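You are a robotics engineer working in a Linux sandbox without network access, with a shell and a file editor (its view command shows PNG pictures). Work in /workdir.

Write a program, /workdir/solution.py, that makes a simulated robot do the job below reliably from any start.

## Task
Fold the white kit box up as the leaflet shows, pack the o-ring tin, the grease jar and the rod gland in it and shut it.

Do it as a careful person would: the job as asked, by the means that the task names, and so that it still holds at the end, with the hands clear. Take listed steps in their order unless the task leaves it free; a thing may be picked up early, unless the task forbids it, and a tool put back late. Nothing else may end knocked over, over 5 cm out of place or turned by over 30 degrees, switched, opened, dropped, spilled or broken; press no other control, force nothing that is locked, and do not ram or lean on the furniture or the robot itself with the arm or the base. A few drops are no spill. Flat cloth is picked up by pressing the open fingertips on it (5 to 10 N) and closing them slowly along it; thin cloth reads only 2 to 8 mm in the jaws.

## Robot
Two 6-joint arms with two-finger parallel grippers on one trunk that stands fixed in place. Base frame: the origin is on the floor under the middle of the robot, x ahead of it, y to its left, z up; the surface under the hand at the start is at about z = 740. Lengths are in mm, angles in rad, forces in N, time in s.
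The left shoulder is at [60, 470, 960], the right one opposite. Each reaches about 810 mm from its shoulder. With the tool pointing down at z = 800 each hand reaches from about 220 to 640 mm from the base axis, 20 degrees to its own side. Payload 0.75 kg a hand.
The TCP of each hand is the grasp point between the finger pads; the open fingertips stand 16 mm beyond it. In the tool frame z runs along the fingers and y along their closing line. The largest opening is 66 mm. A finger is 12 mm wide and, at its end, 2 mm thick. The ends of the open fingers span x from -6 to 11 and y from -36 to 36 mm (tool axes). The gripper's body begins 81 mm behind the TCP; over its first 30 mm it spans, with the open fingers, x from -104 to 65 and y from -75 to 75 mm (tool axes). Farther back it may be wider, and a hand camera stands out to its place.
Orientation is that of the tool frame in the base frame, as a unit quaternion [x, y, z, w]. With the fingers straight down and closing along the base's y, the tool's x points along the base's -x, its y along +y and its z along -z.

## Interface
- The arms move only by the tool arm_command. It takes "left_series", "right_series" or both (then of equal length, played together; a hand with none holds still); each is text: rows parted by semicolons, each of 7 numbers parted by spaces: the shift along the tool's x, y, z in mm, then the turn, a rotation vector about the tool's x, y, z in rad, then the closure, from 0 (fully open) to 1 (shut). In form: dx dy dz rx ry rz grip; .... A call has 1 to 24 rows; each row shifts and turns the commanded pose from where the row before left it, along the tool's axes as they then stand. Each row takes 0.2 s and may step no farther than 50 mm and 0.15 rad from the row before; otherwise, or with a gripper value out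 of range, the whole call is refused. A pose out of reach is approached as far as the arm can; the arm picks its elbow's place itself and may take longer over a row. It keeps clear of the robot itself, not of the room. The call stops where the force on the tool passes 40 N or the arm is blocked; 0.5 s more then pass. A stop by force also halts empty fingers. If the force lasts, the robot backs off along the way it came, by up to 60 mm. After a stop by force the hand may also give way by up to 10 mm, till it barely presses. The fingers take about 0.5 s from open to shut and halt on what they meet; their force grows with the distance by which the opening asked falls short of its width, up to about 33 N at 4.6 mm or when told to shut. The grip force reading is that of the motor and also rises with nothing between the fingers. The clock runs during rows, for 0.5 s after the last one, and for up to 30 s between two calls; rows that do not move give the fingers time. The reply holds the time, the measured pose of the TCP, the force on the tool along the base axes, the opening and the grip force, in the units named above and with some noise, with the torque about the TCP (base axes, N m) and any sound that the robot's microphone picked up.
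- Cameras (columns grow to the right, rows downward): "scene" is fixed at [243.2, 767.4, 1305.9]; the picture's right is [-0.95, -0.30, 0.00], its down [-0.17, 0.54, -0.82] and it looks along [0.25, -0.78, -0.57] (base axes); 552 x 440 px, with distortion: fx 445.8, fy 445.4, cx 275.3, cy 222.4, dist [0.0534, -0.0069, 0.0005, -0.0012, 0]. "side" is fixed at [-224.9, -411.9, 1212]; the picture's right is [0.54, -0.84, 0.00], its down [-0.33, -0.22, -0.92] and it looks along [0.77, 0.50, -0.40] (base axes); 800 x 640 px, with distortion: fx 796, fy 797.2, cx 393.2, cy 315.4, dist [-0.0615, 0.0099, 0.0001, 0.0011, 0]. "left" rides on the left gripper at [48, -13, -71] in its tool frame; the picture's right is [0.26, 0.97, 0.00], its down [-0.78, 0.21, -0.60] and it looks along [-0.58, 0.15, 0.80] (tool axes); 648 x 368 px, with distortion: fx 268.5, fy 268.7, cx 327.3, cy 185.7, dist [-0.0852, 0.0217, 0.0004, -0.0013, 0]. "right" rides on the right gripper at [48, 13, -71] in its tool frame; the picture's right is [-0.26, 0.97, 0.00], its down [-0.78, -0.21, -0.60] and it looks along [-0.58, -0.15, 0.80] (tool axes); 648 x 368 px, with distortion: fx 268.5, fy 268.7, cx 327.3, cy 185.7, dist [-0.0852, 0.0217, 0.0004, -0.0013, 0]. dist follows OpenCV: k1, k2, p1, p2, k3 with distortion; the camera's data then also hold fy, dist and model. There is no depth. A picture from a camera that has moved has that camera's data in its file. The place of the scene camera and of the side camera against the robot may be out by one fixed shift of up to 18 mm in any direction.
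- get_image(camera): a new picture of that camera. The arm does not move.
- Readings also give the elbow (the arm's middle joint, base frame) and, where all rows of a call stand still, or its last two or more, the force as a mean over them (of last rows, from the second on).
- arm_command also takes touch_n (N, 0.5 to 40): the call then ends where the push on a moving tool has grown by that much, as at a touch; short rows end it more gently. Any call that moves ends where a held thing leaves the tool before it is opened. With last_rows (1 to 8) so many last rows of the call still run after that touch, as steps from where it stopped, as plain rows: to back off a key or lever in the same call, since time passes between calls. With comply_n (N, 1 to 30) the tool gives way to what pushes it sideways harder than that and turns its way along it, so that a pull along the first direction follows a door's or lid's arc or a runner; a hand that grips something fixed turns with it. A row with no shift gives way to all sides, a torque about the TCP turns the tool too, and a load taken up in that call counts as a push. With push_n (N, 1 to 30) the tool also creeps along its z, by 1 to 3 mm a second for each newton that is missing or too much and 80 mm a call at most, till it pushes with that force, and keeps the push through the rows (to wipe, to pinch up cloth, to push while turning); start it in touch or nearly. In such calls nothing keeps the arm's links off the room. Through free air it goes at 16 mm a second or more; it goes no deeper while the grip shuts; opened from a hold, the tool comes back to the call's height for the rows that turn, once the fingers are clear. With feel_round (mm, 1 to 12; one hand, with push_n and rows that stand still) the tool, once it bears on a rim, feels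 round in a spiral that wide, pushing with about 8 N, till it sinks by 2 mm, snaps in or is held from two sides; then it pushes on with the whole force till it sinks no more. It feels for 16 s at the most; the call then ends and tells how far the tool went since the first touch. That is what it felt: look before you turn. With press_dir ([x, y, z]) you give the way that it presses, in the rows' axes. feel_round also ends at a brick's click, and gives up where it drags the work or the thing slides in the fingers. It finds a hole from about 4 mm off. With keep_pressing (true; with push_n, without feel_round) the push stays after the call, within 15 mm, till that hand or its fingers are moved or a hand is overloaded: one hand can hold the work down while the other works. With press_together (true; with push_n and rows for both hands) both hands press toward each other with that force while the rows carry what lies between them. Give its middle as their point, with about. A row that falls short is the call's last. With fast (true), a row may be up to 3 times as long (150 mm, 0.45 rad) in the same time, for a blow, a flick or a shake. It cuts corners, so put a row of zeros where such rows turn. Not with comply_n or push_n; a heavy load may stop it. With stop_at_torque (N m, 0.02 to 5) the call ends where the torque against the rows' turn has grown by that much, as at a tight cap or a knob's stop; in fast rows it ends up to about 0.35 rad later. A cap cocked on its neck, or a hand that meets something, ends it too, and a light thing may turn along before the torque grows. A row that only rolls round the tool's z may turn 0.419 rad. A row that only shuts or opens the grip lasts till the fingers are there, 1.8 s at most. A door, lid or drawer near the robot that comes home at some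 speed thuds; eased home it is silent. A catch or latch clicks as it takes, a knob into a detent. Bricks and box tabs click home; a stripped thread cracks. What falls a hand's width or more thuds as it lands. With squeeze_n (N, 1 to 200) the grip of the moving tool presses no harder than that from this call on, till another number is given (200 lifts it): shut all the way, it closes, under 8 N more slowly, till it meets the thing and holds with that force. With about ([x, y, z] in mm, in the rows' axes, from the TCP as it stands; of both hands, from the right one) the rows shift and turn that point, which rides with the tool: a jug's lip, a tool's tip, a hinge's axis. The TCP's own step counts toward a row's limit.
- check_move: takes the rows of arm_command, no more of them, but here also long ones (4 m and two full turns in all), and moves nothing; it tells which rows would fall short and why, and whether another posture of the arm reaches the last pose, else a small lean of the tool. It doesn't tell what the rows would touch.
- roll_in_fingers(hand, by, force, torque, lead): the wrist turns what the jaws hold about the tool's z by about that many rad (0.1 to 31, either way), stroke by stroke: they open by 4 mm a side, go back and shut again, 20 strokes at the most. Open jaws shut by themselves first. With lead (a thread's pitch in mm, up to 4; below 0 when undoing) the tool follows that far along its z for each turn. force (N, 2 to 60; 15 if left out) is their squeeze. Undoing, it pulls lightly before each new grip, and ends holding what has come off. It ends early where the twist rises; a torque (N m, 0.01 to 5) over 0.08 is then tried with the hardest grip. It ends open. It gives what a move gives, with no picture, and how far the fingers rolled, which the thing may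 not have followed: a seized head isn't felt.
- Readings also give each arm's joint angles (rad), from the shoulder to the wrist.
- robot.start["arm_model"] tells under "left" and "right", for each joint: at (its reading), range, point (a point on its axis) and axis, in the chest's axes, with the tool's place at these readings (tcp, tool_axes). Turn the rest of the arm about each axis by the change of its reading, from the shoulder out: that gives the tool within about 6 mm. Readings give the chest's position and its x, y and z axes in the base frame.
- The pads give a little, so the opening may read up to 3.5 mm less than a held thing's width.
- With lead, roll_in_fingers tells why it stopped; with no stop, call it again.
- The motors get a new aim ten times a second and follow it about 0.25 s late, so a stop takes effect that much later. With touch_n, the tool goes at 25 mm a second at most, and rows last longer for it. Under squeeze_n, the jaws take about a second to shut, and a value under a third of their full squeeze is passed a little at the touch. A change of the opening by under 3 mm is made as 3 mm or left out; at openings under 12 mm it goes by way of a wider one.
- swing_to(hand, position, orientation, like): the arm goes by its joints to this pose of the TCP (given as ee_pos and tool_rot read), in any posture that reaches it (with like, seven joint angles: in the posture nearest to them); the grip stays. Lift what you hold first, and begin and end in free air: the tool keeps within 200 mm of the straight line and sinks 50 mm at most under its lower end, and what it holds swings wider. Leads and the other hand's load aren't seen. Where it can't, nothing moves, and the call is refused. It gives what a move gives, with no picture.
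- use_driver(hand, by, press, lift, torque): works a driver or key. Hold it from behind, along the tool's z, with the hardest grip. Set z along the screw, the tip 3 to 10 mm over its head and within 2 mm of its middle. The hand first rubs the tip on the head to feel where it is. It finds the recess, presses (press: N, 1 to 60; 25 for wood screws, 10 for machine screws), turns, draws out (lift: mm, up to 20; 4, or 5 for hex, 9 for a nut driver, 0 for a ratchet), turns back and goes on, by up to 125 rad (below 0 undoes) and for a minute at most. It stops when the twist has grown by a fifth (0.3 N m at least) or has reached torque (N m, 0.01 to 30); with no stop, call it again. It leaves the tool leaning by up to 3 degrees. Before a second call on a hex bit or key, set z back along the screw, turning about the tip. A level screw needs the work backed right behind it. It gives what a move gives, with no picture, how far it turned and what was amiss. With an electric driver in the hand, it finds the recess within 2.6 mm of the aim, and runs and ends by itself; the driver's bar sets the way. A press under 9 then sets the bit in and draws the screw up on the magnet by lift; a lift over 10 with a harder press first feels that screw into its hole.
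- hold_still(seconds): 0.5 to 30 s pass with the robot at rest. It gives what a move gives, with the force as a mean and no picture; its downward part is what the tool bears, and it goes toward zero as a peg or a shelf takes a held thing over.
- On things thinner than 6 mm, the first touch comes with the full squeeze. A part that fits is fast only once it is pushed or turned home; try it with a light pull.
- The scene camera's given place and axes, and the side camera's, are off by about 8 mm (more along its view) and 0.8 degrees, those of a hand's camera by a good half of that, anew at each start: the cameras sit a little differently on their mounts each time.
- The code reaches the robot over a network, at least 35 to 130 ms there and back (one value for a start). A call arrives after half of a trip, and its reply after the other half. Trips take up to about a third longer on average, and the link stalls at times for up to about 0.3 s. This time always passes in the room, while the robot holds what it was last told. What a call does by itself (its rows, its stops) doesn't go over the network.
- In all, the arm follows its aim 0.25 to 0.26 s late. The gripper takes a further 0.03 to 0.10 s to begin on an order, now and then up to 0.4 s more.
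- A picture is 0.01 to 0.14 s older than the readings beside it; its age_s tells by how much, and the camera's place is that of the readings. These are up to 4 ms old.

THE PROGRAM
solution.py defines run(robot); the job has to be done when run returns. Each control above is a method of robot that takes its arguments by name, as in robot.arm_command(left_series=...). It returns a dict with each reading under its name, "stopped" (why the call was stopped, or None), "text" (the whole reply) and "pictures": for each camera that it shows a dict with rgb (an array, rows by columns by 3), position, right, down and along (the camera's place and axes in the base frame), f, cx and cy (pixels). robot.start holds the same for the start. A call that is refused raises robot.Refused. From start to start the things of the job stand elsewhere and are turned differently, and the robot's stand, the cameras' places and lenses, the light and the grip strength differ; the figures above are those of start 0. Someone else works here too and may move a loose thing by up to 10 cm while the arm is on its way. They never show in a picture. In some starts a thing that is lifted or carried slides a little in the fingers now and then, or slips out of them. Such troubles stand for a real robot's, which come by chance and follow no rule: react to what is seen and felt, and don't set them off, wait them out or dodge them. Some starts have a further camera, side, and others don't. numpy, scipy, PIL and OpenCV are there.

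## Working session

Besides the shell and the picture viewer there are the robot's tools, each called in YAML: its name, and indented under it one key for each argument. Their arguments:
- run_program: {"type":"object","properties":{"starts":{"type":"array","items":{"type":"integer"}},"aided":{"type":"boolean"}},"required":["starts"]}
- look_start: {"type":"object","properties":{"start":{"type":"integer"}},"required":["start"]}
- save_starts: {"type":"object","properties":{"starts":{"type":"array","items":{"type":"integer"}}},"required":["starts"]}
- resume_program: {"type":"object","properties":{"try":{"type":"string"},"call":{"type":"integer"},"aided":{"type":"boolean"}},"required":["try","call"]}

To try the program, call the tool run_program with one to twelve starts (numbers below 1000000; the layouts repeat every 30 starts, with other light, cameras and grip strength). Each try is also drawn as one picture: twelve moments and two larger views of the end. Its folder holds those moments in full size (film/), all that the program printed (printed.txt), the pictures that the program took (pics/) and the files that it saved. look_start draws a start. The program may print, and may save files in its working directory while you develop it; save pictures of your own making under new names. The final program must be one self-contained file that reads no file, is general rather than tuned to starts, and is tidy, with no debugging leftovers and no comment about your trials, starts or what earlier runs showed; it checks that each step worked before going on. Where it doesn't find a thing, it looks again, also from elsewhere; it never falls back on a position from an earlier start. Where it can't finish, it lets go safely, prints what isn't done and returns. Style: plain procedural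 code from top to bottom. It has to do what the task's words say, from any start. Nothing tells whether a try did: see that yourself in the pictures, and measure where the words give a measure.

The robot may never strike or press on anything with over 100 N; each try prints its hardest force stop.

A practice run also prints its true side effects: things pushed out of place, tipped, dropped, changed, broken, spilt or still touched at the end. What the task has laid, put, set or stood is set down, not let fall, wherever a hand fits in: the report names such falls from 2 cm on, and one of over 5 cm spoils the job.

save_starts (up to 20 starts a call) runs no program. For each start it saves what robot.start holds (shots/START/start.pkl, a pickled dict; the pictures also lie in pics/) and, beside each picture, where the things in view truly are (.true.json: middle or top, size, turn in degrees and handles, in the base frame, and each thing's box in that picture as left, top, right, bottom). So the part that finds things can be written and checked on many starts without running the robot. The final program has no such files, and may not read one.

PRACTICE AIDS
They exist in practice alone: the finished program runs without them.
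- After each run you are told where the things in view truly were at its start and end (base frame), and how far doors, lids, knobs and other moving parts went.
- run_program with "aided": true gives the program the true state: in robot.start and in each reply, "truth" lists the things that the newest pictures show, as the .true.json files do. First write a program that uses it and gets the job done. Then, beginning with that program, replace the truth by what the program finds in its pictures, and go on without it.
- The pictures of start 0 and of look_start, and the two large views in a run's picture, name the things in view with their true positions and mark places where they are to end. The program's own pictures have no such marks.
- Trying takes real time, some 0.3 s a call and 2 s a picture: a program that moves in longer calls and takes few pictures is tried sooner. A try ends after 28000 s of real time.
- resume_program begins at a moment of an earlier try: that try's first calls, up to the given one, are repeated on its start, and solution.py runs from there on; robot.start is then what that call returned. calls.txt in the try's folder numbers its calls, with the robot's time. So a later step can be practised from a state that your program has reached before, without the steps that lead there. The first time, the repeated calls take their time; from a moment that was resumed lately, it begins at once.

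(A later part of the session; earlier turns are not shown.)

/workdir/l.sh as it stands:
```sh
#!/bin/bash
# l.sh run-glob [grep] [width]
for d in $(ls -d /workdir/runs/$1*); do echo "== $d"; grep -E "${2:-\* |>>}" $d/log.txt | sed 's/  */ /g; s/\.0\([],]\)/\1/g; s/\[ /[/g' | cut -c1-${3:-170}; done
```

```bash
cd /workdir && sed -n 400,800p src/e_steps.py
```

```text
    keys = [inner_tip(*key) for key in ((70, 78, 20, OPEN), (20, 78, 20, OPEN, 1), (-15, 72, 20, OPEN, 2, 1),
                                        (-38, 60, 22, 64, 1, 2))]
    work('right', smooth(keys), 0.3)
    keys = keys[-1:] + [inner_tip(*key) for key in ((-43, 50, 20, 57, 0, 3), (-41, 36, 12, 49, 0, 4))]
    work('right', smooth(keys, 3), 0.3)
    keys = keys[-1:] + [inner_tip(*key) for key in ((-33, 24, 5, 38, 0, 4), (-30, 14, 0, 33, 0, 2), (-31, 5, 0, 34, 0, 3))]
    work('right', smooth(keys, 3) + keys[-1:] * 2, yielding=True)
    withdraw('left')
    checkpoint('low')
    seat_tabs()


def straddle_front_wall():
    """Come down round both layers of a front wall whose tabs have sprung out."""
    T = S.box @ inner_tip(-57, 5, 0, OPEN)[0]
    come_down('right', raised(T, 62), OPEN)
    move('right', [T], 8)
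    seat_tabs()


def seat_tabs():
    """Pinch the two layers together. As the jaws ease, the tabs catch in the floor's slots; a push from above seats them."""
    S.clicks = 0
    for name in FRONT_PANELS:
        expect(name, 90)
    for _ in range(2):
        for _ in range(4):
            closed = jaws('right', 0, 6) < 11
            jaws('right', 13 if closed else S.reply['right_opening'] + 5)
            wait(2)
            note('* seat', closed, S.reply['right_opening'], S.reply['right_grip_force'], S.clicks)
            if closed:
                break
    middle = apply(inverse(S.box) @ tool('right'), TIP)
    S.box = S.box @ shift(y=middle[1] - WALL_Y)
    jaws('right', 26)
    move('right', [raised(S.goal['right'], 85)])
    top = tip_at(leaning(90), (0, WALL_Y + 2, WALL + CARD + 0.5))
    travel({'right': S.box @ raised(top, 30)}, 0)
    work('right', [row(raised(top, z), 0) for z in (20, 12, 6, 3)] + [row(top, 0, -down * UP) for down in (0, 4, 9, 14, 18, 18, 18)])
    wait(1)
    note('* pressed', S.clicks)
    S.latched = S.clicks > 0
    withdraw('right')


def fold_front_wall():
    wall, top = S.angles['front wall'], S.angles['wall top']
    if wall > 75 and top + S.angles['inner wall'] > 115:
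        straddle_front_wall()
    elif top > 30:
        roll_inner_wall()
    elif wall > 33:
        break_wall_top()
    elif wall > 9:
        stand_front_wall()
    else:
        tip_tray()


# ---------------------------------------------------------------- the back wall, the wings and the flap

def wall_grip(x, tilt):
    return tip_at(ry(-tilt) @ DOWN, (x, WALL_Y, 18))


def take_front_wall(hand, x, tilt):
    take_from_above(hand, wall_grip(x, tilt), 40, 'front wall', 5, 13)


def leave_front_wall(hand):
    jaws(hand, 33)
    withdraw(hand)


def carry_box(place):
    take_front_wall('right', 0, 12)
    target = on_table(*place) @ wall_grip(0, 12)
    move('right', [raised(S.goal['right'], 3), raised(target, 3), target], 12, 1)
    S.box = on_table(*place)
    leave_front_wall('right')


def raise_back_wall():
    """Tip the tray onto its back while the lid lies on the table; the back wall then stays well up."""
    take_front_wall('left', -15, 8)
    expect('back wall', 33, 'lid')
    path = [about((0, END_Y, CARD / 2), rx(-a)) @ wall_grip(-15, 8) for a in np.linspace(0, 92, 24)]
    work('left', [row(T, 0, -2 * UP) for T in path])
    wait(3)
    work('left', [row(T, 0) for T in path[::-1]])
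    leave_front_wall('left')


def lid_panel_grip(name, angle):
    angles = {**S.angles, name: angle}
    if name == 'lid flap':
        return edge_grip(name, angles, (0, 333), polar(-80), -1)
    s = 1 if name == wing(1) else -1
    return edge_grip(name, angles, (s * 129.5, 274), polar(-90 - s * np.interp(angle, (105, 140), (4, 26))), s)


def bend(name, farthest, rest):
    """Take a wing or the flap by its faces and bend it so far that it springs back to rest."""
    angle = S.angles[name]
    T = S.box @ lid_panel_grip(name, angle)
    travel({'left': pose(leaning(-90, 35), (390, 350, 1000))}, 46)
    travel({'left': backed(T, 60)})
    move('left', [T], 12)
    pinch('left', name, 0.8, 5)
    expect(name, rest)
    work('left', [row(lid_panel_grip(name, a), 0) for a in np.linspace(angle, farthest, int((farthest - angle) / 6) + 3)])
    wait(4)
    work('left', [row(lid_panel_grip(name, a), 0) for a in np.linspace(farthest, rest, 10)])
    jaws('left', 26)
    move('left', [backed(S.goal['left'], 70)], 20)


# name: how far it is bent, where it comes to rest, the least angle that will do
LID_BENDS = {wing(1): (168, 91, 85), wing(-1): (168, 91, 85), 'lid flap': (124, 70, 60)}


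def unbent():
    return [name for name, (_, _, least) in LID_BENDS.items() if S.angles[name] < least]


def bend_wings_and_flap():
    take_front_wall('right', 0, 12)
    for name in unbent():
        bend(name, *LID_BENDS[name][:2])
    travel({'left': pose(leaning(-90, 35), (390, 350, 1000))})
    travel({'left': READY['left']}, OPEN)
    leave_front_wall('right')


# ---------------------------------------------------------------- the tin, the jar and the gland

def item_grip(point, direction, tilt):
    """The right hand's pose round an item that stands on point (x, y, z), the fingertips just clear of the ground."""
    R = leaning(direction, tilt)
    return pose(R, np.asarray(point, float) + 11 * UP - R @ (TIP[0], 0, 9))


def best_grip(name):
    """Direction and tilt: as upright as the reach allows, with the fingers clear of the other items."""
    point, choices = S.items[name], []
    for swing in (0, 20, -20, 40, -40, 60, -60, 80, -80):
        direction = heading('right', point) + swing
        fingers = [point[:2] + r * polar(direction + 90) for r in (-42, 42)]
        room = min(np.linalg.norm(f - p[:2]) - ITEMS[n][0] / 2 for f in fingers for n, p in S.items.items() if n != name)
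        for tilt in range(8, 45, 4):
            T = item_grip(point, direction, tilt)
            strain = max(0, 20 - room) + max(0, stretch('right', T) - 570) + cramped(T)
            choices.append((abs(swing) / 20 + tilt / 2 + strain, direction, tilt))
    return min(choices)[1:]


def pick_up(name):
    """Take an item in the right hand and lift it a little; gives the hand's tilt."""
    for _ in range(4):
        point = S.items[name]
        direction, tilt = best_grip(name)
        travel({'right': raised(item_grip(point, direction, tilt), 90)}, OPEN)
        find_item_below(name)
        if np.linalg.norm(S.items[name] - point) < 15:
            break
    T = item_grip(S.items[name], direction, tilt)
    move('right', [raised(T, 50), T], 12)
    if abs(jaws('right', 0, 5) - ITEMS[name][0] + 1.5) > 5:
        raise Failed('the jaws missed the %s' % name)
    return tilt


def put_down(name, point, direction, tilt, height):
    """Carry the held item at a height above the table and set it on a point."""
    T = item_grip(point, direction, tilt)
    move('right', [raised(S.goal['right'], height)])
    travel({'right': raised(T, height - (point[2] - TABLE))})
    if S.reply['right_opening'] < ITEMS[name][0] - 8:
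        raise Failed('the %s slipped out' % name)
    move('right', [raised(T, 10)])
    move('right', [raised(T, -1)], 4, 1)
    jaws('right', min(OPEN, ITEMS[name][0] + 11))
    S.items[name] = np.array(point, float)
    move('right', [raised(T, 75)])


def too_far(point):
    return stretch('right', item_grip(point, heading('right', point), 8)) > 570


def in_the_way(name):
    point, margin = S.items[name], ITEMS[name][0] / 2 + 10
    swept = [apply(inverse(B), point) for B in places_toward(NEAR_SIDE_PLACE)]
    return point[1] > -205 - margin or any(abs(p[0]) < 150 + margin and p[1] > -202 - margin for p in swept)


def parking_place(name):
    """A bare spot on the table beside the work, clear of the other items."""
    choices = []
    for x in range(320, 600, 15):
        for y in range(-262, -400, -15):
            point = np.array([x, y, TABLE])
            room = min(np.linalg.norm(point - p) for n, p in S.items.items() if n != name)
            cost = np.linalg.norm(point - S.items[name]) / 30 + max(0, 95 - room)
            choices.append((cost + 100 * too_far(point + (15, 0, 0)) + 100 * (1 - bare_table(name, point)), x, y))
    return np.array([*min(choices)[1:], TABLE])


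def park(name):
    point = parking_place(name)
    tilt = pick_up(name)
    directions = heading('right', point) + np.arange(0, 90, 10)
    wrists = np.degrees([backward('right', item_grip(point, direction, tilt))[3:5] for direction in directions])
    put_down(name, point, directions[np.argmax((abs(wrists[:, 0]) < 95) & (wrists[:, 1] > 24))], tilt, 36)


def in_box(name):
    x, y, _ = apply(inverse(S.box), S.items[name])
    return abs(x) < 85 and abs(y) < 75


def pack(name):
    if too_far(S.items[name]):
        park(name)
    else:
        tilt = pick_up(name)
        put_down(name, apply(S.box, (*ITEMS[name][2], CARD)), np.degrees(box_state()[0]), tilt, 75)
    withdraw('right')


# ---------------------------------------------------------------- shutting

def on_lid(wall, lid, lean, gap=1.0, down=0.0):
    """A row with the left hand's shut fingertips on the lid's outer face."""
    point = apply(panel_pose('lid', {'back wall': wall, 'lid': lid}), (0, 272, -gap))
    return row(tip_at(rx(-lean) @ rz(-90) @ DOWN, point), 0, -down * UP)


def lowering(start, end, rows, weight=0.0):
    return [on_lid(90, start + (end - start) * u, 45 - (start + (end - start) * u) / 5, down=weight * u)
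            for u in np.linspace(0, 1, rows)]


FACING_FRONT = rx(46) @ rz(-90) @ DOWN


def before_front(y, z):
    """The right hand's pose with both open fingertips toward the front wall."""
    return S.box @ tip_at(FACING_FRONT, (0, y, z))


def on_flap(y, z, push=0.0):
    """A row with the upper corners of the right hand's open fingertips at a place before the flap."""
    return row(tip_at(FACING_FRONT, np.array([0, y, z]) - FACING_FRONT[:, 0] * TIP_WIDTH / 2), OPEN, (0, push, 0))


def tuck_flap():
    """Push the flap inward while the lid comes down, and again if it has landed on top of the front wall."""
    work('right', smooth([on_flap(-112, 94), on_flap(-86, 90), on_flap(-70, 86, 3), on_flap(-58, 86, 5)], 5))
    peek()
    play({'left': from_box(lowering(68, 77, 7, 5)),
          'right': from_box([on_flap(-58 - 9 * u, 86 - 21 * u, 5) for u in np.linspace(0, 1, 7)])})
    for y in (-62, -58, -54):
        work('left', lowering(79, 79, 3, 6)[-1:] * 3)
        lag = tool('left')[2, 3] - S.goal['left'][2, 3]
        note('* lag', lag)
        peek()
        if lag < 6:
            return
        work('right', [on_flap(y, 65, push) for push in (6, 8, 8, 8)])
    raise Failed('the flap does not go in')


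def shut_lid():
    """The left hand swings the lid over while the right one backs the box, then steers the flap in behind the wall."""
    wall, lid = S.angles['back wall'] - 2, S.angles['lid']
    stop = before_front(-89, 36)
    travel({'right': raised(backed(stop, 40), 40)}, OPEN)
    move('right', [backed(stop, 15), stop], 10)
    start = S.box @ on_lid(wall - 7, lid, 74 - lid / 2, 3)[0]
    travel({'left': pose(leaning(-90, 35), (390, 380, 1000))}, 0)
    travel({'left': backed(start, 55)})
    move('left', [start])
    for name in ('back wall', 'lid', 'lid flap', wing(1), wing(-1)):
        expect(name, 90)
    path = [on_lid(wall + (90 - wall) * u, lid, (72 - lid / 2) * (1 - u) + (45 - lid / 5) * u, 3) for u in np.linspace(0, 1, 14)]
    work('left', path + lowering(lid, 62, 14))
    checkpoint('over')
    move('right', [before_front(-122, 42), before_front(-122, 92)], 10)
    work('left', lowering(62, 68, 4))
    tuck_flap()
    move('right', [shift(*S.box[:3, :3] @ (0, -35, 3)) @ S.goal['right'], before_front(-100, 40)], 6)
    work('left', lowering(79, 84, 4, 3))
    work('left', lowering(84, 91, 5, 7))
    wait(3)
    move('left', [raised(S.goal['left'], 25)], 5)
    move('right', [backed(S.goal['right'], 30)])
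    withdraw('left', 'right')


# ---------------------------------------------------------------- the job

def begin(robot):
    S.robot, S.reply, S.clicks, S.latched = robot, robot.start, 0, False
    S.errors, S.box, S.items = np.zeros(24), None, {}
    S.doubt = np.diag(np.r_[np.tile([0.03, 0.015, 0.02, 0.06, 0.035, 0.04, 0.01, 0.01, 0.005, 6, 6, 6], 2), 0, 0, 0] ** 2)
    S.angles, S.unsure = {name: 0.0 for name in PANELS}, set()
    S.drift, S.command, S.goal, S.trust, S.opening, S.mount = {}, {}, {}, {}, {}, {}
    for hand in HANDS:
        start_afresh(hand)
        S.command[hand], S.trust[hand], S.opening[hand] = pose(DOWN, S.command[hand][:3, 3]), 2, OPEN


def clear_the_way():
    def blocking():
        return [name for name in ITEMS if in_the_way(name) or too_far(S.items[name])]

    def park_next():
        park(min(blocking(), key=lambda name: S.items[name][1]))
        withdraw('right')
        find_items()

    find_items()
    until(lambda: not blocking(), park_next, 'making room for the blank', 7)


def fold_tray():
    until(lambda: lies_at(NEAR_SIDE_PLACE), lambda: slide_blank(NEAR_SIDE_PLACE), 'sliding the blank into reach')
    calibrate(FINE_VIEWS)
    checkpoint('fine')
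    for s in (-1, 1):
        until(lambda: S.angles[side(s)] > 82, lambda: raise_side(s), 'folding up the ' + side(s), 12)
    checkpoint('sides')
    for s in (1, -1):
        for e in (1, -1):
            until(lambda: S.angles[ear(s, e)] > 78, lambda: turn_ear(s, e), 'turning in the ' + ear(s, e), 7)
    checkpoint('ears')
    until(lambda: S.latched, fold_front_wall, 'rolling the front wall', 11)
    checkpoint('front')


def fold_lid():
    until(lambda: lies_at(LID_PLACE), lambda: carry_box(LID_PLACE), 'moving the box into reach')
    until(lambda: S.angles['back wall'] > 26, raise_back_wall, 'folding up the back wall')
    checkpoint('back')
    until(lambda: not unbent(), bend_wings_and_flap, 'folding in the wings and the flap')
    checkpoint('lid')


def pack_and_shut():
    until(lambda: lies_at(PACKING_PLACE), lambda: carry_box(PACKING_PLACE), 'moving the box to the items')
    for name in ITEMS:
        def pack_and_check():
            find_items()
            pack(name)
            find_items()
        until(lambda: in_box(name), pack_and_check, 'packing the ' + name, 5)
    checkpoint('packed')
    until(lambda: S.angles['back wall'] > 82 and S.angles['lid'] > 85, shut_lid, 'shutting the lid')


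def run(robot):
    begin(robot)
    try:
        survey()
        checkpoint('coarse')
        clear_the_way()
        fold_tray()
        fold_lid()
        pack_and_shut()
        print('The box is folded, packed and shut.')
    except (Failed, GiveUp) as reason:
        let_go()
        print('Not done: %s, and the steps after it.' % reason)
```

```bash
cd /workdir && cat src/c_see.py src/d_look.py src/y_truth.py src/z_dev.py; ls dev; ls runs | tail -30
```

```text
# ---------------------------------------------------------------- cameras

def camera_pose(picture):
    """The camera's pose as given with its picture."""
    U, _, V = np.linalg.svd(np.column_stack([picture['right'], picture['down'], picture['along']]))
    return pose(U @ V, picture['position'])


def project(picture, camera, points):
    """Pixels of points, for a camera at a pose in the points' frame."""
    P = apply(inverse(camera), points)
    depth = np.maximum(P[..., 2], 1e-3)
    x, y = P[..., 0] / depth, P[..., 1] / depth
    k1, k2, p1, p2, k3 = picture['dist']
    r = np.minimum(x * x + y * y, 3)
    k = 1 + k1 * r + k2 * r ** 2 + k3 * r ** 3
    return np.stack([picture['f'] * (x * k + 2 * p1 * x * y + p2 * (r + 2 * x * x)) + picture['cx'],
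                     picture['fy'] * (y * k + 2 * p2 * x * y + p1 * (r + 2 * y * y)) + picture['cy']], -1)


def sample(image, pixels, outside=np.nan):
    return map_coordinates(image, [pixels[..., 1], pixels[..., 0]], order=1, cval=outside)


def edge_normals(picture, camera, points, along, outward):
    """Pixels of points on edges, and the edges' outward normals in the picture."""
    u = project(picture, camera, points)
    t = project(picture, camera, points + 0.3 * along) - u
    n = t[:, ::-1] * (1, -1) / (np.linalg.norm(t, axis=1, keepdims=True) + 1e-12)
    return u, n * np.sign(((project(picture, camera, points + 0.3 * outward) - u) * n).sum(1))[:, None]


def robust_fit(residuals, x, steps, prior, scale, rounds):
    """Gauss-Newton from x with a prior (an inverse covariance) about zero; gives x, what the data say of it,
    and the residuals."""
    for _ in range(rounds):
        r = residuals(x)
        J = np.array([(residuals(x + d) - r) / d.sum() for d in np.diag(steps)]).T
        w = 1 / (1 + (r / (2 * scale)) ** 2) / scale ** 2
        information = J.T @ (J * w[:, None])
        x = x - np.linalg.solve(information + prior, J.T @ (w * r) + prior @ x)
    return x, information, residuals(x)


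NUDGE_STEPS = [1e-4] * 3 + [0.01] * 3


def nominal_mount(hand):
    s = 1 if hand == 'left' else -1
    return pose(rz(90 - s * 14.85) @ rx(-36.65), (48, -13 * s, -71))


def fit_mount(hand, picture):
    """The hand camera's pose in the tool frame, from the outlines of the open fingers; and how well they fit."""
    y = OPEN / 2
    edges = [((0, y, 16.07), (5.6, y, 16.07), (0, 0, 1)), ((-2.8, y + 0.2, 14.07), (-16.3, y + 3.9, -23.9), (-1, 0, 0)),
             ((8.3, y + 3.36, 13.07), (13.4, y + 14, -11.9), (1, 1, 0))]
    edges = np.r_[edges, np.array(edges) * (1, -1, 1)]
    points, along, outward = np.array([(a + (b - a) * u, unit(b - a), n) for a, b, n in edges
                                       for u in np.linspace(0, 1, 10)]).transpose(1, 0, 2)
    grey = cv2.GaussianBlur(picture['rgb'].astype(np.float32).mean(2), (0, 0), 0.6)
    mount, x = nominal_mount(hand), np.zeros(6)
    for reach in (30, 22, 15, 8, 4, 2, 2):
        u, n = edge_normals(picture, mount @ nudge(x), points, along, outward)
        offsets = np.arange(-reach - 2, reach + 2.01, 0.25)
        profile = sample(grey, u[:, None] + n[:, None] * offsets[:, None], 0)
        rise = np.where(profile[:, :-16] > 75, 0, profile[:, 12:-4] - profile[:, 4:-12])
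        found, seen = u + n * offsets[8:-8][rise.argmax(1)][:, None], rise.max(1) > 25
        x, _, r = robust_fit(lambda x: ((project(picture, mount @ nudge(x), points) - found) * n).sum(1)[seen],
                             x, NUDGE_STEPS, np.diag([200.0] * 3 + [0.28] * 3) ** 2, reach / 5, 3)
    return mount @ nudge(x), np.sum(abs(r) < 0.8) / len(points)


def finger_mask(picture, mount, opening):
    """The pixels that a hand's own fingers cover."""
    tip = [(-2.1, 0, 16), (7.7, 0, 16), (7.7, 2, 16), (-2.1, 2, 16), (-22, 5, -40), (19, 5, -40), (19, 26, -40),
           (-22, 26, -40)]
    root = [(x, y, z) for x in (-26, 21) for y, z in ((5, -40), (28, -40), (28, -62), (4, -62))]
    mask = np.zeros(picture['rgb'].shape[:2], np.uint8)
    for part in (tip, root):
        for s in (1, -1):
            corners = (np.array(part) + (0, opening / 2, 0)) * (1, s, 1)
            points = np.array([a + (b - a) * u for a in corners for b in corners for u in (0, 0.25, 0.5)])
            pixels = np.clip(project(picture, mount, points), -3000, 3000).astype(np.int32)
            cv2.fillConvexPoly(mask, cv2.convexHull(pixels), 1)
    return cv2.dilate(mask, np.ones((5, 5))) > 0


def take_picture(name):
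    return dict(heard(S.robot.get_image(camera=name))['pictures'][name])


# ---------------------------------------------------------------- calibrating the arms on the flat blank

RIM, SLIT, CREASE = range(3)
BLANK_RIM = [[(0, -198.4), (35, -198.4)], [(38, -201.4), (68, -201.4)], [(71, -198.4), (91.4, -198.4), (94.1, -143)],
             [(99.5, -143), (138.5, -143), (148, -123), (147.7, -83.3)], [(149.5, -83.3), (149.5, 83.3)],
             [(147.3, 83.3), (147, 123.5), (137.3, 143), (104, 143)],
             [(104.7, 150.2), (115.6, 159.9), (123.6, 171), (130.9, 184.5), (136, 195.7), (135.3, 276.7), (91.5, 293.9)],
             [(85.6, 303), (74.7, 344.8), (0, 344.8)]]
BLANK_SLITS = [[(38, -79.7), (68, -79.7)], [(99, -88), (99, -136)], [(97.7, 88), (97.7, 136)]]
BLANK_CREASES = [[(96.2, -75), (96.2, 75)], [(0, 86.4), (90, 86.4)], [(103, 83.2), (143, 83.2)],
                 [(103, -82.6), (143, -82.6)], [(0, 139.4), (85, 139.4)], [(91, 152), (91, 288)], [(0, 300.2), (80, 300.2)]]


def blank_marks():
    """Points on the lines of the flat blank, with each line's direction, outward normal and kind."""
    marks = []
    for kind, chains in enumerate((BLANK_RIM, BLANK_SLITS, BLANK_CREASES)):
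        for a, b in (pair for chain in chains for pair in zip(np.array(chain), np.array(chain[1:]))):
            length, t = np.linalg.norm(b - a), unit(b - a)
            n = max(1, int((length - 3) / 5))
            for u in (np.arange(n) - (n - 1) / 2) * 5 + length / 2:
                marks += [(*((a + t * u) * (s, 1)), CARD, t[1] * s, -t[0], 0, kind) for s in (1, -1)]
    marks = np.array(marks)
    return marks[:, :3], np.cross(UP, marks[:, 3:6]), marks[:, 3:6], marks[:, 6].astype(int)


def find_marks(picture, light, camera, marks, reach):
    """Search across each mark of the blank for its line in the picture: where, the normal, and whether found."""
    points, along, outward, kind = marks
    u, n = edge_normals(picture, camera, points, along, outward)
    offsets = np.arange(-reach - 5, reach + 5.01, 0.5)
    pixels = u[:, None] + n[:, None] * offsets[:, None]
    profile = np.mean([sample(light, pixels + (n[:, ::-1] * (k, -k))[:, None]) for k in (-1.5, 0, 1.5)], 0)

    def at(*steps):
        return np.mean([profile[:, 10 + k:len(offsets) - 10 + k] for k in steps], 0)

    beside = np.minimum(at(-10), at(10))
    rim = np.where(at(-6) > 0.72, at(-2) - at(2), 0) / 0.13
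    slit = np.where(beside > 0.72, beside - at(-2, 0, 2), 0) / 0.13
    groove = at(-3, -1, 1, 3)
    crease = np.where((groove > 0.65) & (abs(at(-10) - at(10)) < 0.06), at(-10, -9, 9, 10) - groove, 0) / 0.03
    score = np.nan_to_num(np.choose(kind[:, None], [rim, slit, crease])) * np.isfinite(at(-10, 0, 10))
    offsets, each = offsets[10:-10], np.arange(len(points))
    best = (score * (1 - 0.3 * (offsets / reach) ** 2)).argmax(1)
    seen = (score[each, best] > 1) & (best > 0) & (best < len(offsets) - 1) & (apply(inverse(camera), points)[:, 2] > 20)
    best = np.clip(best, 1, len(offsets) - 2)
    best = np.clip(best - 1 + np.argmax([score[each, best + k] for k in (-1, 0, 1)], 0), 1, len(offsets) - 2)
    a, b, c = (score[each, best + k] for k in (-1, 0, 1))
    offset = offsets[best] + 0.5 * np.clip((a - c) / (2 * (a - 2 * b + c) - 1e-9), -0.5, 0.5)
    return u + n * offset[:, None], n, seen & (a > 0) & (c > 0)


def fit_blank(picture, light, camera, prior, reaches):
    """The camera's pose over the flat blank, what the picture says of it, and how many marks fit."""
    marks, x = blank_marks(), np.zeros(6)
    for reach in reaches:
        found, n, seen = find_marks(picture, light, camera @ nudge(x), marks, reach)
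        seen &= (marks[3] != CREASE) | (reach <= 8)
        points, found, n = marks[0][seen], found[seen], (n * np.where(marks[3] == CREASE, 0.5, 1)[:, None])[seen]
        x, information, r = robust_fit(lambda x: ((project(picture, camera @ nudge(x), points) - found) * n).sum(1),
                                       x, NUDGE_STEPS, prior, max(0.6, reach / 3), 2)
    return camera @ nudge(x), information, np.sum(abs(r) < 1)


def box_state():
    return np.array([np.arctan2(S.box[1, 0], S.box[0, 0]), S.box[0, 3], S.box[1, 3]])


def box_at(state):
    return on_table(state[1], state[2], np.degrees(state[0]))


def learn_from_blank(hand):
    """One Kalman step on the arms' errors and the blank's place, from a picture of the flat blank."""
    picture = take_picture(hand)
    blue = cv2.GaussianBlur(picture['rgb'][..., 2].astype(np.float32), (0, 0), 0.7)
    light = np.where(finger_mask(picture, S.mount[hand], S.reply[hand + '_opening']), np.nan, blue / np.percentile(blue, 92))

    def camera(x):
        return inverse(box_at(x[24:])) @ tool(hand, x[:24]) @ S.mount[hand]

    x = np.r_[S.errors, box_state()]
    expected = camera(x)
    J = np.array([between(expected, camera(x + d)) / 1e-4 for d in np.eye(len(x)) * 1e-4]).T
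    noise = np.diag([0.002] * 3 + [0.5] * 3) ** 2
    spread = J @ S.doubt @ J.T + noise
    prior, wide = np.linalg.inv(spread), spread[0, 0] + spread[1, 1] > 0.025 ** 2
    starts = [np.zeros(6)] + [s * np.linalg.cholesky(spread)[:, k] for k in range(3 * wide) for s in (1.3, -1.3)]
    reaches = (30, 20, 12, 8, 4, 3) if wide else (12, 8, 4, 3)
    fits = [fit_blank(picture, light, expected @ nudge(d), prior, reaches) for d in starts]
    seen, information, count = max(fits, key=lambda fit: fit[2])
    surprise = between(expected, seen)
    if not wide:
        surprise = np.linalg.solve(information + prior * 1e-3, (information + prior) @ surprise)
    spread = spread + 2 * np.linalg.inv(information + prior * 1e-3)
    misfit = surprise @ np.linalg.solve(spread, surprise)
    note('calib', hand, count, surprise * (57.3, 57.3, 57.3, 1, 1, 1), 'chi %.1f' % misfit)
    if count < 40 or misfit > 60:
        return False
    aim = joints_for(hand, S.goal[hand])
    gain = S.doubt @ J.T @ np.linalg.inv(spread)
    x = x + gain @ surprise
    S.errors, S.box, S.doubt = x[:24], box_at(x[24:]), S.doubt - gain @ J @ S.doubt
    S.goal[hand] = tool_at(hand, aim)
    return True


# Views of the blank for calibration: a place over it (box frame), then the tool's swing, tilt and roll.
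COARSE_VIEWS = [((-60, 0, 220), 0, 0, 0), ((-40, -40, 120), 0, 10, 45), ((0, 0, 130), 0, 30, -45)]
FINE_VIEWS = [((-40, -40, 120), 0, 10, 45), ((0, 0, 110), 0, 40, 110), ((-20, 0, 150), 0, 10, 0), ((0, 30, 110), 0, 35, -110),
              ((-110, 0, 110), 40, 30, 0), ((-90, 100, 130), -20, -10, -30)]


def calibrate(views):
    S.doubt[24:], S.doubt[:, 24:] = 0, 0
    S.doubt[24:, 24:] = np.diag(box_doubt()) ** 2
    for hand, s in (('left', 1), ('right', -1)):
        for (x, y, z), swing, tilt, roll in views:
            point = apply(S.box, (x, y * s if y > 50 else y, z))
            point[0] = np.clip(point[0], 300, 480)
            R = leaning(heading(hand, point) + s * swing, tilt, s * roll)
            while stretch(hand, pose(R, point)) > 560:
                point += 5 * unit((SHOULDER[hand] - point) * (1, 1, 0))
            travel({hand: pose(R, point)}, OPEN)
            learn_from_blank(hand)
        withdraw(hand)
        learn_from_blank(hand)


def expect(name, angle, *stirred):
    S.angles[name] = angle
    S.unsure.update((name, *stirred))


def box_doubt(): return [.005, .4, .4]
def snapshots(cams):
    for c in cams:
        if c in HANDS or c in D.cams: take_picture(c)
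def look():
    D.fresh = set(); snapshots(('left', 'right', 'scene')); S.box = true_box()
    for n in PANELS:
        if n in D.fresh and n != 'floor': S.angles[n] = D.truth[n]['now']
    S.unsure = set(); report('look')
def glance(hand):
    take_picture(hand); off = between(S.box, true_box())
    if np.linalg.norm(off[3:]) > 12: report('moved'); raise Failed('the box has been moved')
def items_from_truth():
    for n in ITEMS: S.items[n] = np.array([*D.truth[n]['centre'][:2], D.truth[n]['foot_top_z'][0]])
def find_items():
    travel({'right': pose(leaning(20, -8, 10), (360, -240, 1030))}, OPEN); snapshots(('right',)); travel({'right': READY['right']}); snapshots(('right',)); items_from_truth(); report('items')
def find_item_below(name): take_picture('right'); items_from_truth(); report('below')
def bare_table(name, point): return float(point[1] > -290 and point[0] > 330 and point[0] < 575)
def survey():
    D.cams = list(S.robot.start['pictures'])
    for h in HANDS: S.mount[h], q = fit_mount(h, S.robot.start['pictures'][h]); note('mount', h, q)
    travel(READY); snapshots(('left', 'right', 'scene', 'side')); S.box = true_box(); report('start')
    calibrate(COARSE_VIEWS); look()


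# ================================================================ development hooks (not in the final program)
import os, pickle, time, traceback
np.set_printoptions(precision=1, suppress=True, linewidth=220)
D = SimpleNamespace(out=None, calls=0, log=[], truth={}, fresh=set(), data=[])
def note(*a): print('#%d' % D.calls, *a, file=D.out, flush=True)
def short(n): return ''.join(w[0] for w in n.split())
def take_truth(r):
    for t in r.get('truth') or []:
        n = t['name'].replace('white kit box ', ''); D.truth[n] = t; D.fresh.add(n)
    now = {t['name'].replace('white kit box ', ''): t for t in r.get('truth') or []}
    for s in (1, -1):
        for e in (1, -1):
            if side(s) not in now and ear(s, e) in now and 'white kit box' in now:
                p = apply(inverse(true_box()), now[ear(s, e)]['pivot']); a = np.array(now[ear(s, e)]['axis']) @ true_box()[:3, :3]
                a = a * np.sign(a[0] * (p[0] - s * SIDE_X) + a[2] * (p[2] - 1.35))
                D.truth[side(s)] = dict(now=float(np.degrees(np.arctan2(a[2], s * a[0])))); D.fresh.add(side(s))
def true_box():
    b = D.truth['white kit box']; return on_table(*b['centre'][:2], b['yaw'])
def state(): return {k: v for k, v in vars(S).items() if k not in ('robot', 'reply')}
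class Spy:
    def __init__(s, robot): s.r = robot; s.start = robot.start; s.Refused = robot.Refused
    def arm_command(s, **k):
        r = s.r.arm_command(**k); D.calls += 1
        D.data.append({a: v for a, v in r.items() if a not in ('pictures', 'truth', 'text')})
        extra = [l for l in r['text'].split('\n') if not l.startswith(('left_', 'right_', 'time_s', 'chest', 'left joints', 'right joints', 'truth', 'stops so far'))]
        if extra: note('>>', extra)
        return r
    def hold_still(s, **k): D.calls += 1; return s.r.hold_still(**k)
    def get_image(s, camera):
        r = s.r.get_image(camera=camera); D.calls += 1; take_truth(r); p = dict(r['pictures'][camera])
        p['rgb'] = cv2.imencode('.png', p['rgb'])[1]
        D.log.append(dict(call=D.calls, tag=[f.name for f in traceback.extract_stack()[-6:-1]], cam=camera, pic=p, truth=r.get('truth'), S=pickle.dumps(state()),
                          reply={k: v for k, v in S.reply.items() if k not in ('pictures', 'truth', 'arm_model')}))
        return r
_play = play
def play(paths, yielding=False):
    who = [f.name for f in traceback.extract_stack()[-4:-1] if f.name not in ('work', 'until', '<lambda>')]
    try: _play(paths, yielding)
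    finally:
        for h in paths:
            T, G, B = tool(h), S.goal[h], S.box if S.box is not None else np.eye(4)
            note('   ', '/'.join(who), h[0], 't=%.0f' % S.reply['time_s'], 'at', apply(inverse(B), T[:3, 3]), 'err', B[:3, :3].T @ (T[:3, 3] - G[:3, 3]), 'F', S.reply[h + '_wrist_force'], 'op', S.reply[h + '_opening'], 'd %d' % stretch(h, G))
def checkpoint(name):
    name += '2' * os.path.exists(name + '.pkl'); pickle.dump((state(), D.truth, D.calls), open(name + '.pkl', 'wb')); note('* saved', name)
def restore(path):
    st, D.truth, D.calls = pickle.load(open(path, 'rb')); vars(S).update(st)
def report(tag=''):
    b = D.truth.get('white kit box')
    if b: note('* truth', tag, b['centre'], b['yaw'], b['tilt'], ' '.join('%s=%.0f' % (short(n), D.truth[n]['now']) for n in PANELS if n in D.fresh and abs(D.truth[n].get('now', 0)) > 1.5),
               ' '.join('%s(%.0f,%.0f,%.0f|%s)' % (n[0], *D.truth[n]['centre'], D.truth[n].get('tilt')) for n in ITEMS if n in D.fresh))
    D.fresh = set()
_print = print
def print(*a, **k):
    _print(*a, **k)
    if 'file' not in k: note('* print', *a)
def wrap(main):
    def run(robot):
        D.out = open('log.txt', 'w'); take_truth(robot.start); t0 = time.time()
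        try: main(Spy(robot))
        except BaseException: note('* crash', traceback.format_exc()); raise
        finally:
            note('* end', 'sim %.0f real %.0f' % (S.reply['time_s'], time.time() - t0), time.ctime(t0))
            pickle.dump(D.log, open('log.pkl', 'wb')); pickle.dump(D.data, open('data.pkl', 'wb'))
    return run
def restore_at(run, call):
    L = [e for e in pickle.load(open('/workdir/runs/%s/log.pkl' % run, 'rb')) if e['call'] <= call]
    assert L[-1]['call'] == call
    vars(S).update(pickle.loads(L[-1]['S'])); D.calls = call; D.cams = ['scene']
    for e in L[-3:]: take_truth(e)

SQ = 11
def peek(cam='scene'):
    D.fresh = set(); take_picture(cam); report('peek')
def resume_from(run, call):
    restore_at(run, call); S.box = true_box()
    for e in pickle.load(open('/workdir/runs/%s/log.pkl' % run, 'rb')):
        if call - 3 < e['call'] <= call: take_truth(e)
    for n in PANELS:
        if n in D.fresh and n != 'floor': S.angles[n] = D.truth[n]['now']
aud.py
aud2.py
aud3.py
aud4.py
aud5.py
core.py
crop.py
ctl.py
dd.py
do.py
do2.py
do3.py
do4.py
do5.py
do6.py
e1.py
e10.py
e11.py
e12.py
e13.py
e14.py
e15.py
e16.py
e17.py
e18.py
e19.py
e2.py
e20.py
e21.py
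e22.py
e23.py
e24.py
e25.py
e26.py
e27.py
e28.py
e29.py
e3.py
e4.py
e5.py
e6.py
e7.py
e8.py
e9.py
fing.py
fing2.py
fit0.py
fr.py
fr2.py
fr3.py
fr4.py
hull.py
kin.py
kin2.py
lay.py
lib.py
lv.py
mock.py
model.py
mont.py
o3.py
ops.py
opt.py
opt2.py
q.py
q2.py
rv.py
st.py
stiff.py
stiff2.py
t2.py
t3.py
t4.py
view.py
vis.py
x1.py
x2.py
x2h.py
x3.py
049_start0
049_start3
049_start6
050_start3
051_start3
052_start0
052_start12
052_start21
052_start7
053_start0
054_start0
054_start12
054_start21
054_start3
055_start0
055_start21
055_start9
056_start21
057_start21
058_start9
059_start9
060_start0
060_start21
060_start3
060_start9
061_start3
062_start1
062_start12
062_start26
062_start7
```

```bash
cd /workdir && ls runs/060_start3 runs/060_start3/film | head -60; grep -n "def tuck_flap" -A22 runs/060_start3/solution.py; ls start0 start0/pics; cat start0/pics/000_scene.json | head -50
```

```text
runs/060_start3:
back.pkl
calls.txt
coarse.pkl
data.pkl
ears.pkl
film
film.png
fine.pkl
front.pkl
lid.pkl
log.pkl
log.txt
low.pkl
over.pkl
over2.pkl
packed.pkl
pics
printed.txt
sides.pkl
solution.py

runs/060_start3/film:
00_0s.png
01_68s.png
02_139s.png
03_312s.png
04_468s.png
05_599s.png
06_704s.png
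07_879s.png
08_1043s.png
09_1146s.png
10_1290s.png
11_1361s.png
start0:
pics

start0/pics:
000_left.json
000_left.png
000_right.json
000_right.png
000_scene.json
000_scene.png
000_side.json
000_side.png
{"position": [243.2, 767.4, 1305.9], "right": [-0.9529, -0.3034, 0.0], "down": [-0.1725, 0.5419, -0.8226], "along": [0.2496, -0.7838, -0.5687], "f": 445.8, "cx": 275.3, "cy": 222.4, "fy": 445.4, "dist": [0.0534, -0.0069, 0.0005, -0.0012, 0], "model": "radial", "age_s": 0.106}
```

```bash
cd /workdir && grep -n "def on_flap" -A55 runs/060_start3/solution.py; cat dev/mont.py; ./l.sh 060_start9 "shut_lid|tuck|lag|truth peek|truth look" 200 | tail -32
```

```text
1251:def on_flap(lid, flap):
1252-    point = apply(panel_pose('lid flap', {'back wall': 90, 'lid': lid, 'lid flap': flap}), (0, 331, 0))
1253-    return row(tip_at(FACING_FRONT, point - FACING_FRONT[:, 0] * TIP_WIDTH / 2), OPEN)
1254-
1255-
1256-def shut_lid():
1257-    """The left hand swings the lid over while the right one backs the box, then steers the flap in behind the wall."""
1258-    wall, lid = S.angles['back wall'] - 2, S.angles['lid']
1259-    stop = before_front(-89, 36)
1260-    travel({'right': raised(backed(stop, 40), 40)}, OPEN)
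1261-    move('right', [backed(stop, 15), stop], 10)
1262-    start = S.box @ on_lid(wall - 7, lid, 74 - lid / 2, 3)[0]
1263-    travel({'left': pose(leaning(-90, 35), (390, 380, 1000))}, 0)
1264-    travel({'left': backed(start, 55)})
1265-    move('left', [start])
1266-    for name in ('back wall', 'lid', 'lid flap', wing(1), wing(-1)):
1267-        expect(name, 90)
1268-    path = [on_lid(wall + (90 - wall) * u, lid, (72 - lid / 2) * (1 - u) + (45 - lid / 5) * u, 3) for u in np.linspace(0, 1, 14)]
1269-    work('left', path + lowering(lid, 62, 14))
1270-    checkpoint('over')
1271-    move('right', [before_front(-122, 42), before_front(-122, 92)], 10)
1272-    work('left', lowering(62, 68, 4))
1273-    work('right', [on_flap(68, a) for a in np.linspace(55, 125, 13)])
1274-    play({'left': from_box(lowering(68, 77, 6)),
1275-          'right': from_box([on_flap(a, 125 - 1.5 * (a - 68)) for a in np.linspace(68, 77, 6)])})
1276-    move('right', [shift(*S.box[:3, :3] @ (0, -35, 3)) @ S.goal['right'], before_front(-100, 40)], 6)
1277-    work('left', lowering(77, 84, 5, 3))
1278-    lag = tool('left')[2, 3] - S.goal['left'][2, 3]
1279-    note('lag', lag)
1280-    if lag > 9:
1281-        raise Failed('the lid does not go down')
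1282-    work('left', lowering(84, 91, 5, 7))
1283-    wait(3)
1284-    move('left', [raised(S.goal['left'], 25)], 5)
1285-    move('right', [backed(S.goal['right'], 30)])
1286-    withdraw('left', 'right')
1287-
1288-
1289-# ---------------------------------------------------------------- the job
1290-
1291-def begin(robot):
1292-    S.robot, S.reply, S.clicks, S.latched = robot, robot.start, 0, False
1293-    S.errors, S.box, S.items = np.zeros(24), None, {}
1294-    S.doubt = np.diag(np.r_[np.tile([0.03, 0.015, 0.02, 0.06, 0.035, 0.04, 0.01, 0.01, 0.005, 6, 6, 6], 2), 0, 0, 0] ** 2)
1295-    S.angles, S.unsure = {name: 0.0 for name in PANELS}, set()
1296-    S.drift, S.command, S.goal, S.trust, S.opening, S.mount = {}, {}, {}, {}, {}, {}
1297-    for hand in HANDS:
1298-        start_afresh(hand)
1299-        S.command[hand], S.trust[hand], S.opening[hand] = pose(DOWN, S.command[hand][:3, 3]), 2, OPEN
1300-
1301-
1302-def clear_the_way():
1303-    def blocking():
1304-        return [name for name in ITEMS if in_the_way(name) or too_far(S.items[name])]
1305-
1306-    def park_next():
import cv2,numpy as np,sys,glob
def mont(ims,cols,w=None,labels=None):
    w=w or ims[0].shape[1]; out=[]
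    for i,im in enumerate(ims):
        im=cv2.resize(im,(w,int(im.shape[0]*w/im.shape[1])),interpolation=cv2.INTER_AREA if w<im.shape[1] else cv2.INTER_CUBIC)
        if labels: cv2.putText(im,str(labels[i]),(4,16),0,0.55,(0,0,255),2)
        out.append(im)
    h=max(i.shape[0] for i in out); out=[np.pad(i,((0,h-i.shape[0]),(0,0),(0,0))) for i in out]
    while len(out)%cols: out.append(out[0]*0)
    return np.vstack([np.hstack(out[i:i+cols]) for i in range(0,len(out),cols)])
if __name__=='__main__':
    fs=sys.argv[3:]
    cv2.imwrite('/workdir/v/m.png',mont([cv2.imread(f) for f in fs],int(sys.argv[1]),int(sys.argv[2]),[f.split('/')[-1][:-4] for f in fs]))
#377 * truth look [363, 30, 742] 1.0 0 fw=45 rs=89 rfe=90 ls=89 lbe=90 lfe=90 o(428,-270,751|0) g(561,-263,752|0) r(334,-264,751|0)
#395 * truth look [361, 33, 741] 1.0 0 fw=40 wt=48 rs=89 rfe=90 ls=89 lbe=90 lfe=90 o(428,-270,751|0) g(561,-263,752|0) r(334,-264,751|0)
#422 * truth look [360, 41, 742] 1.0 0 fw=90 wt=91 iw=89 rs=89 rfe=90 ls=90 lbe=90 lfe=90 o(428,-270,751|0) g(561,-263,752|0) r(334,-264,751|0)
#434 * truth look [355, 55, 742] -14.0 0 fw=90 wt=90 iw=89 rs=89 rbe=89 rfe=90 ls=90 lbe=89 lfe=90 o(428,-270,751|0) g(561,-263,752|0) r(334,-264,751|0)
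#448 * truth look [355, 54, 741] -13.0 0 fw=90 wt=87 iw=92 bw=33 rs=89 rfe=90 ls=90 lbe=90 lfe=90 o(428,-270,751|0) g(561,-263,752|0) r(334,-264,751|0)
#492 * truth look [355, 52, 741] -13.0 0 fw=90 wt=87 iw=93 bw=32 lf=71 rs=89 rfe=90 rlw=89 ls=90 lbe=89 lfe=90 llw=90 o(428,-270,751|0) g(561,-263,752|0) r(334,-264,751|0)
#504 * truth look [364, -10, 741] -15.0 0 fw=90 wt=86 iw=93 lf=71 rs=89 rfe=90 rlw=89 ls=90 lfe=90 llw=90 o(428,-270,751|0) g(561,-263,752|0) r(334,-264,751|0)
#527 * truth look [364, -10, 741] -15.0 0 fw=90 wt=86 iw=93 lf=71 rs=89 rfe=90 rlw=89 ls=90 lfe=90 llw=90 o(316,-7,754|0) g(561,-263,752|0) r(334,-264,751|0)
#550 * truth look [364, -10, 741] -15.0 0 fw=90 wt=86 iw=93 lf=71 rs=89 rfe=90 rlw=89 ls=90 lfe=90 llw=90 o(316,-7,754|0) g(370,2,755|0) r(334,-264,751|0)
#573 * truth look [364, -10, 741] -15.0 0 fw=90 wt=86 iw=93 lf=71 rs=89 rfe=90 rlw=89 ls=90 lfe=90 llw=90 o(316,-7,754|0) g(370,2,755|0) r(414,-32,754|0)
#575 shut_lid/travel r t=1053 at [-0.3 -132.1 111.4] err [-0.3 -0.8 -1.5] F [1.1, 0.3, 3.8] op 65.7 d 304
#576 shut_lid/move r t=1055 at [1.2 -103.5 44.1] err [1.2 -1. -1.1] F [-6, -6.6, 7.3] op 65.7 d 329
#577 shut_lid/travel l t=1058 at [-77.1 383.4 258.8] err [-1.2 -0. -1.2] F [1.5, -0.1, 6.1] op 0.0 d 388
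#578 shut_lid/travel l t=1061 at [1.5 326.5 89.5] err [1.5 -1.1 0.2] F [-13.4, 0, 6.6] op 0.0 d 445
#579 shut_lid/move l t=1062 at [-0.4 273.8 74. ] err [-0.4 -0.8 -0.5] F [3.3, 0.4, 3.8] op 0.0 d 435
#581 shut_lid l t=1069 at [2.8 -21.8 134.8] err [2.8 1.3 1.3] F [-8.9, 14.7, 2.5] op 0.0 d 521
#582 shut_lid/move r t=1072 at [-0. -137. 100.3] err [-0. -1.5 -0.8] F [-1.1, -1.8, -7.9] op 65.7 d 300
#583 shut_lid l t=1073 at [3.3 -28.3 123.1] err [3.3 1.2 2. ] F [-10.5, 15.3, 2.4] op 0.0 d 525
#584 shut_lid r t=1076 at [1.6 -76.1 89.6] err [1.6 -1.3 -1.1] F [-8.5, -12.7, 5.1] op 65.7 d 351
#585 pack_and_shut/shut_lid l t=1078 at [3.5 -36.6 103.7] err [3.5 -0. 2. ] F [-12.2, 17.1, 2.6] op 0.0 d 530
#585 pack_and_shut/shut_lid r t=1078 at [1.1 -83.6 69.7] err [1.1 1.1 3.4] F [1.9, 2.8, 7] op 65.7 d 342
#586 shut_lid/move r t=1081 at [0.7 -113. 49.3] err [0.7 0.5 0.1] F [-5.7, -6.9, 7.7] op 65.7 d 319
#587 shut_lid l t=1082 at [0.9 -37.8 81.3] err [0.9 2.1 -4.5] F [-7, 10, 4.1] op 0.0 d 534
#587 lag -4.516557649738161
#588 shut_lid l t=1084 at [0.3 -40.4 69.4] err [0.3 0.9 -0.4] F [-3.9, 7.9, 14.4] op 0.0 d 537
#590 shut_lid/move l t=1090 at [1.4 -42. 92.9] err [1.4 -0.7 -1.9] F [0.1, 0.1, -8.1] op 0.0 d 538
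#591 shut_lid/move r t=1091 at [0.4 -134.8 69.7] err [0.4 0.2 -0.2] F [7.4, 7.3, -9.6] op 65.7 d 300
#592 shut_lid/withdraw/move l t=1092 at [2.1 -41.3 119.9] err [2.1 -0. -0.1] F [-0.9, -0.9, -7.5] op 0.0 d 541
#593 shut_lid/withdraw/move r t=1093 at [1.4 -134.9 121.7] err [1.4 0.2 1.7] F [-1.3, -0.8, -7.7] op 65.7 d 302
#595 shut_lid/withdraw/travel l t=1101 at [-118.8 310.9 309.9] err [-0.6 0.9 -0.1] F [10.9, -7.6, 3] op 65.9 d 418
#595 shut_lid/withdraw/travel r t=1101 at [-27.7 -213.5 268.2] err [-0.2 0.9 3.2] F [1, 0.5, -7] op 65.7 d 394
#598 * truth look [364, -8, 741] -15.0 0 fw=90 wt=86 iw=93 l=93 lf=86 rs=90 rfe=90 rlw=88 ls=90 lfe=90 llw=89 o(316,-5,754|0) g(370,4,755|0) r(414,-31,754|0)
```

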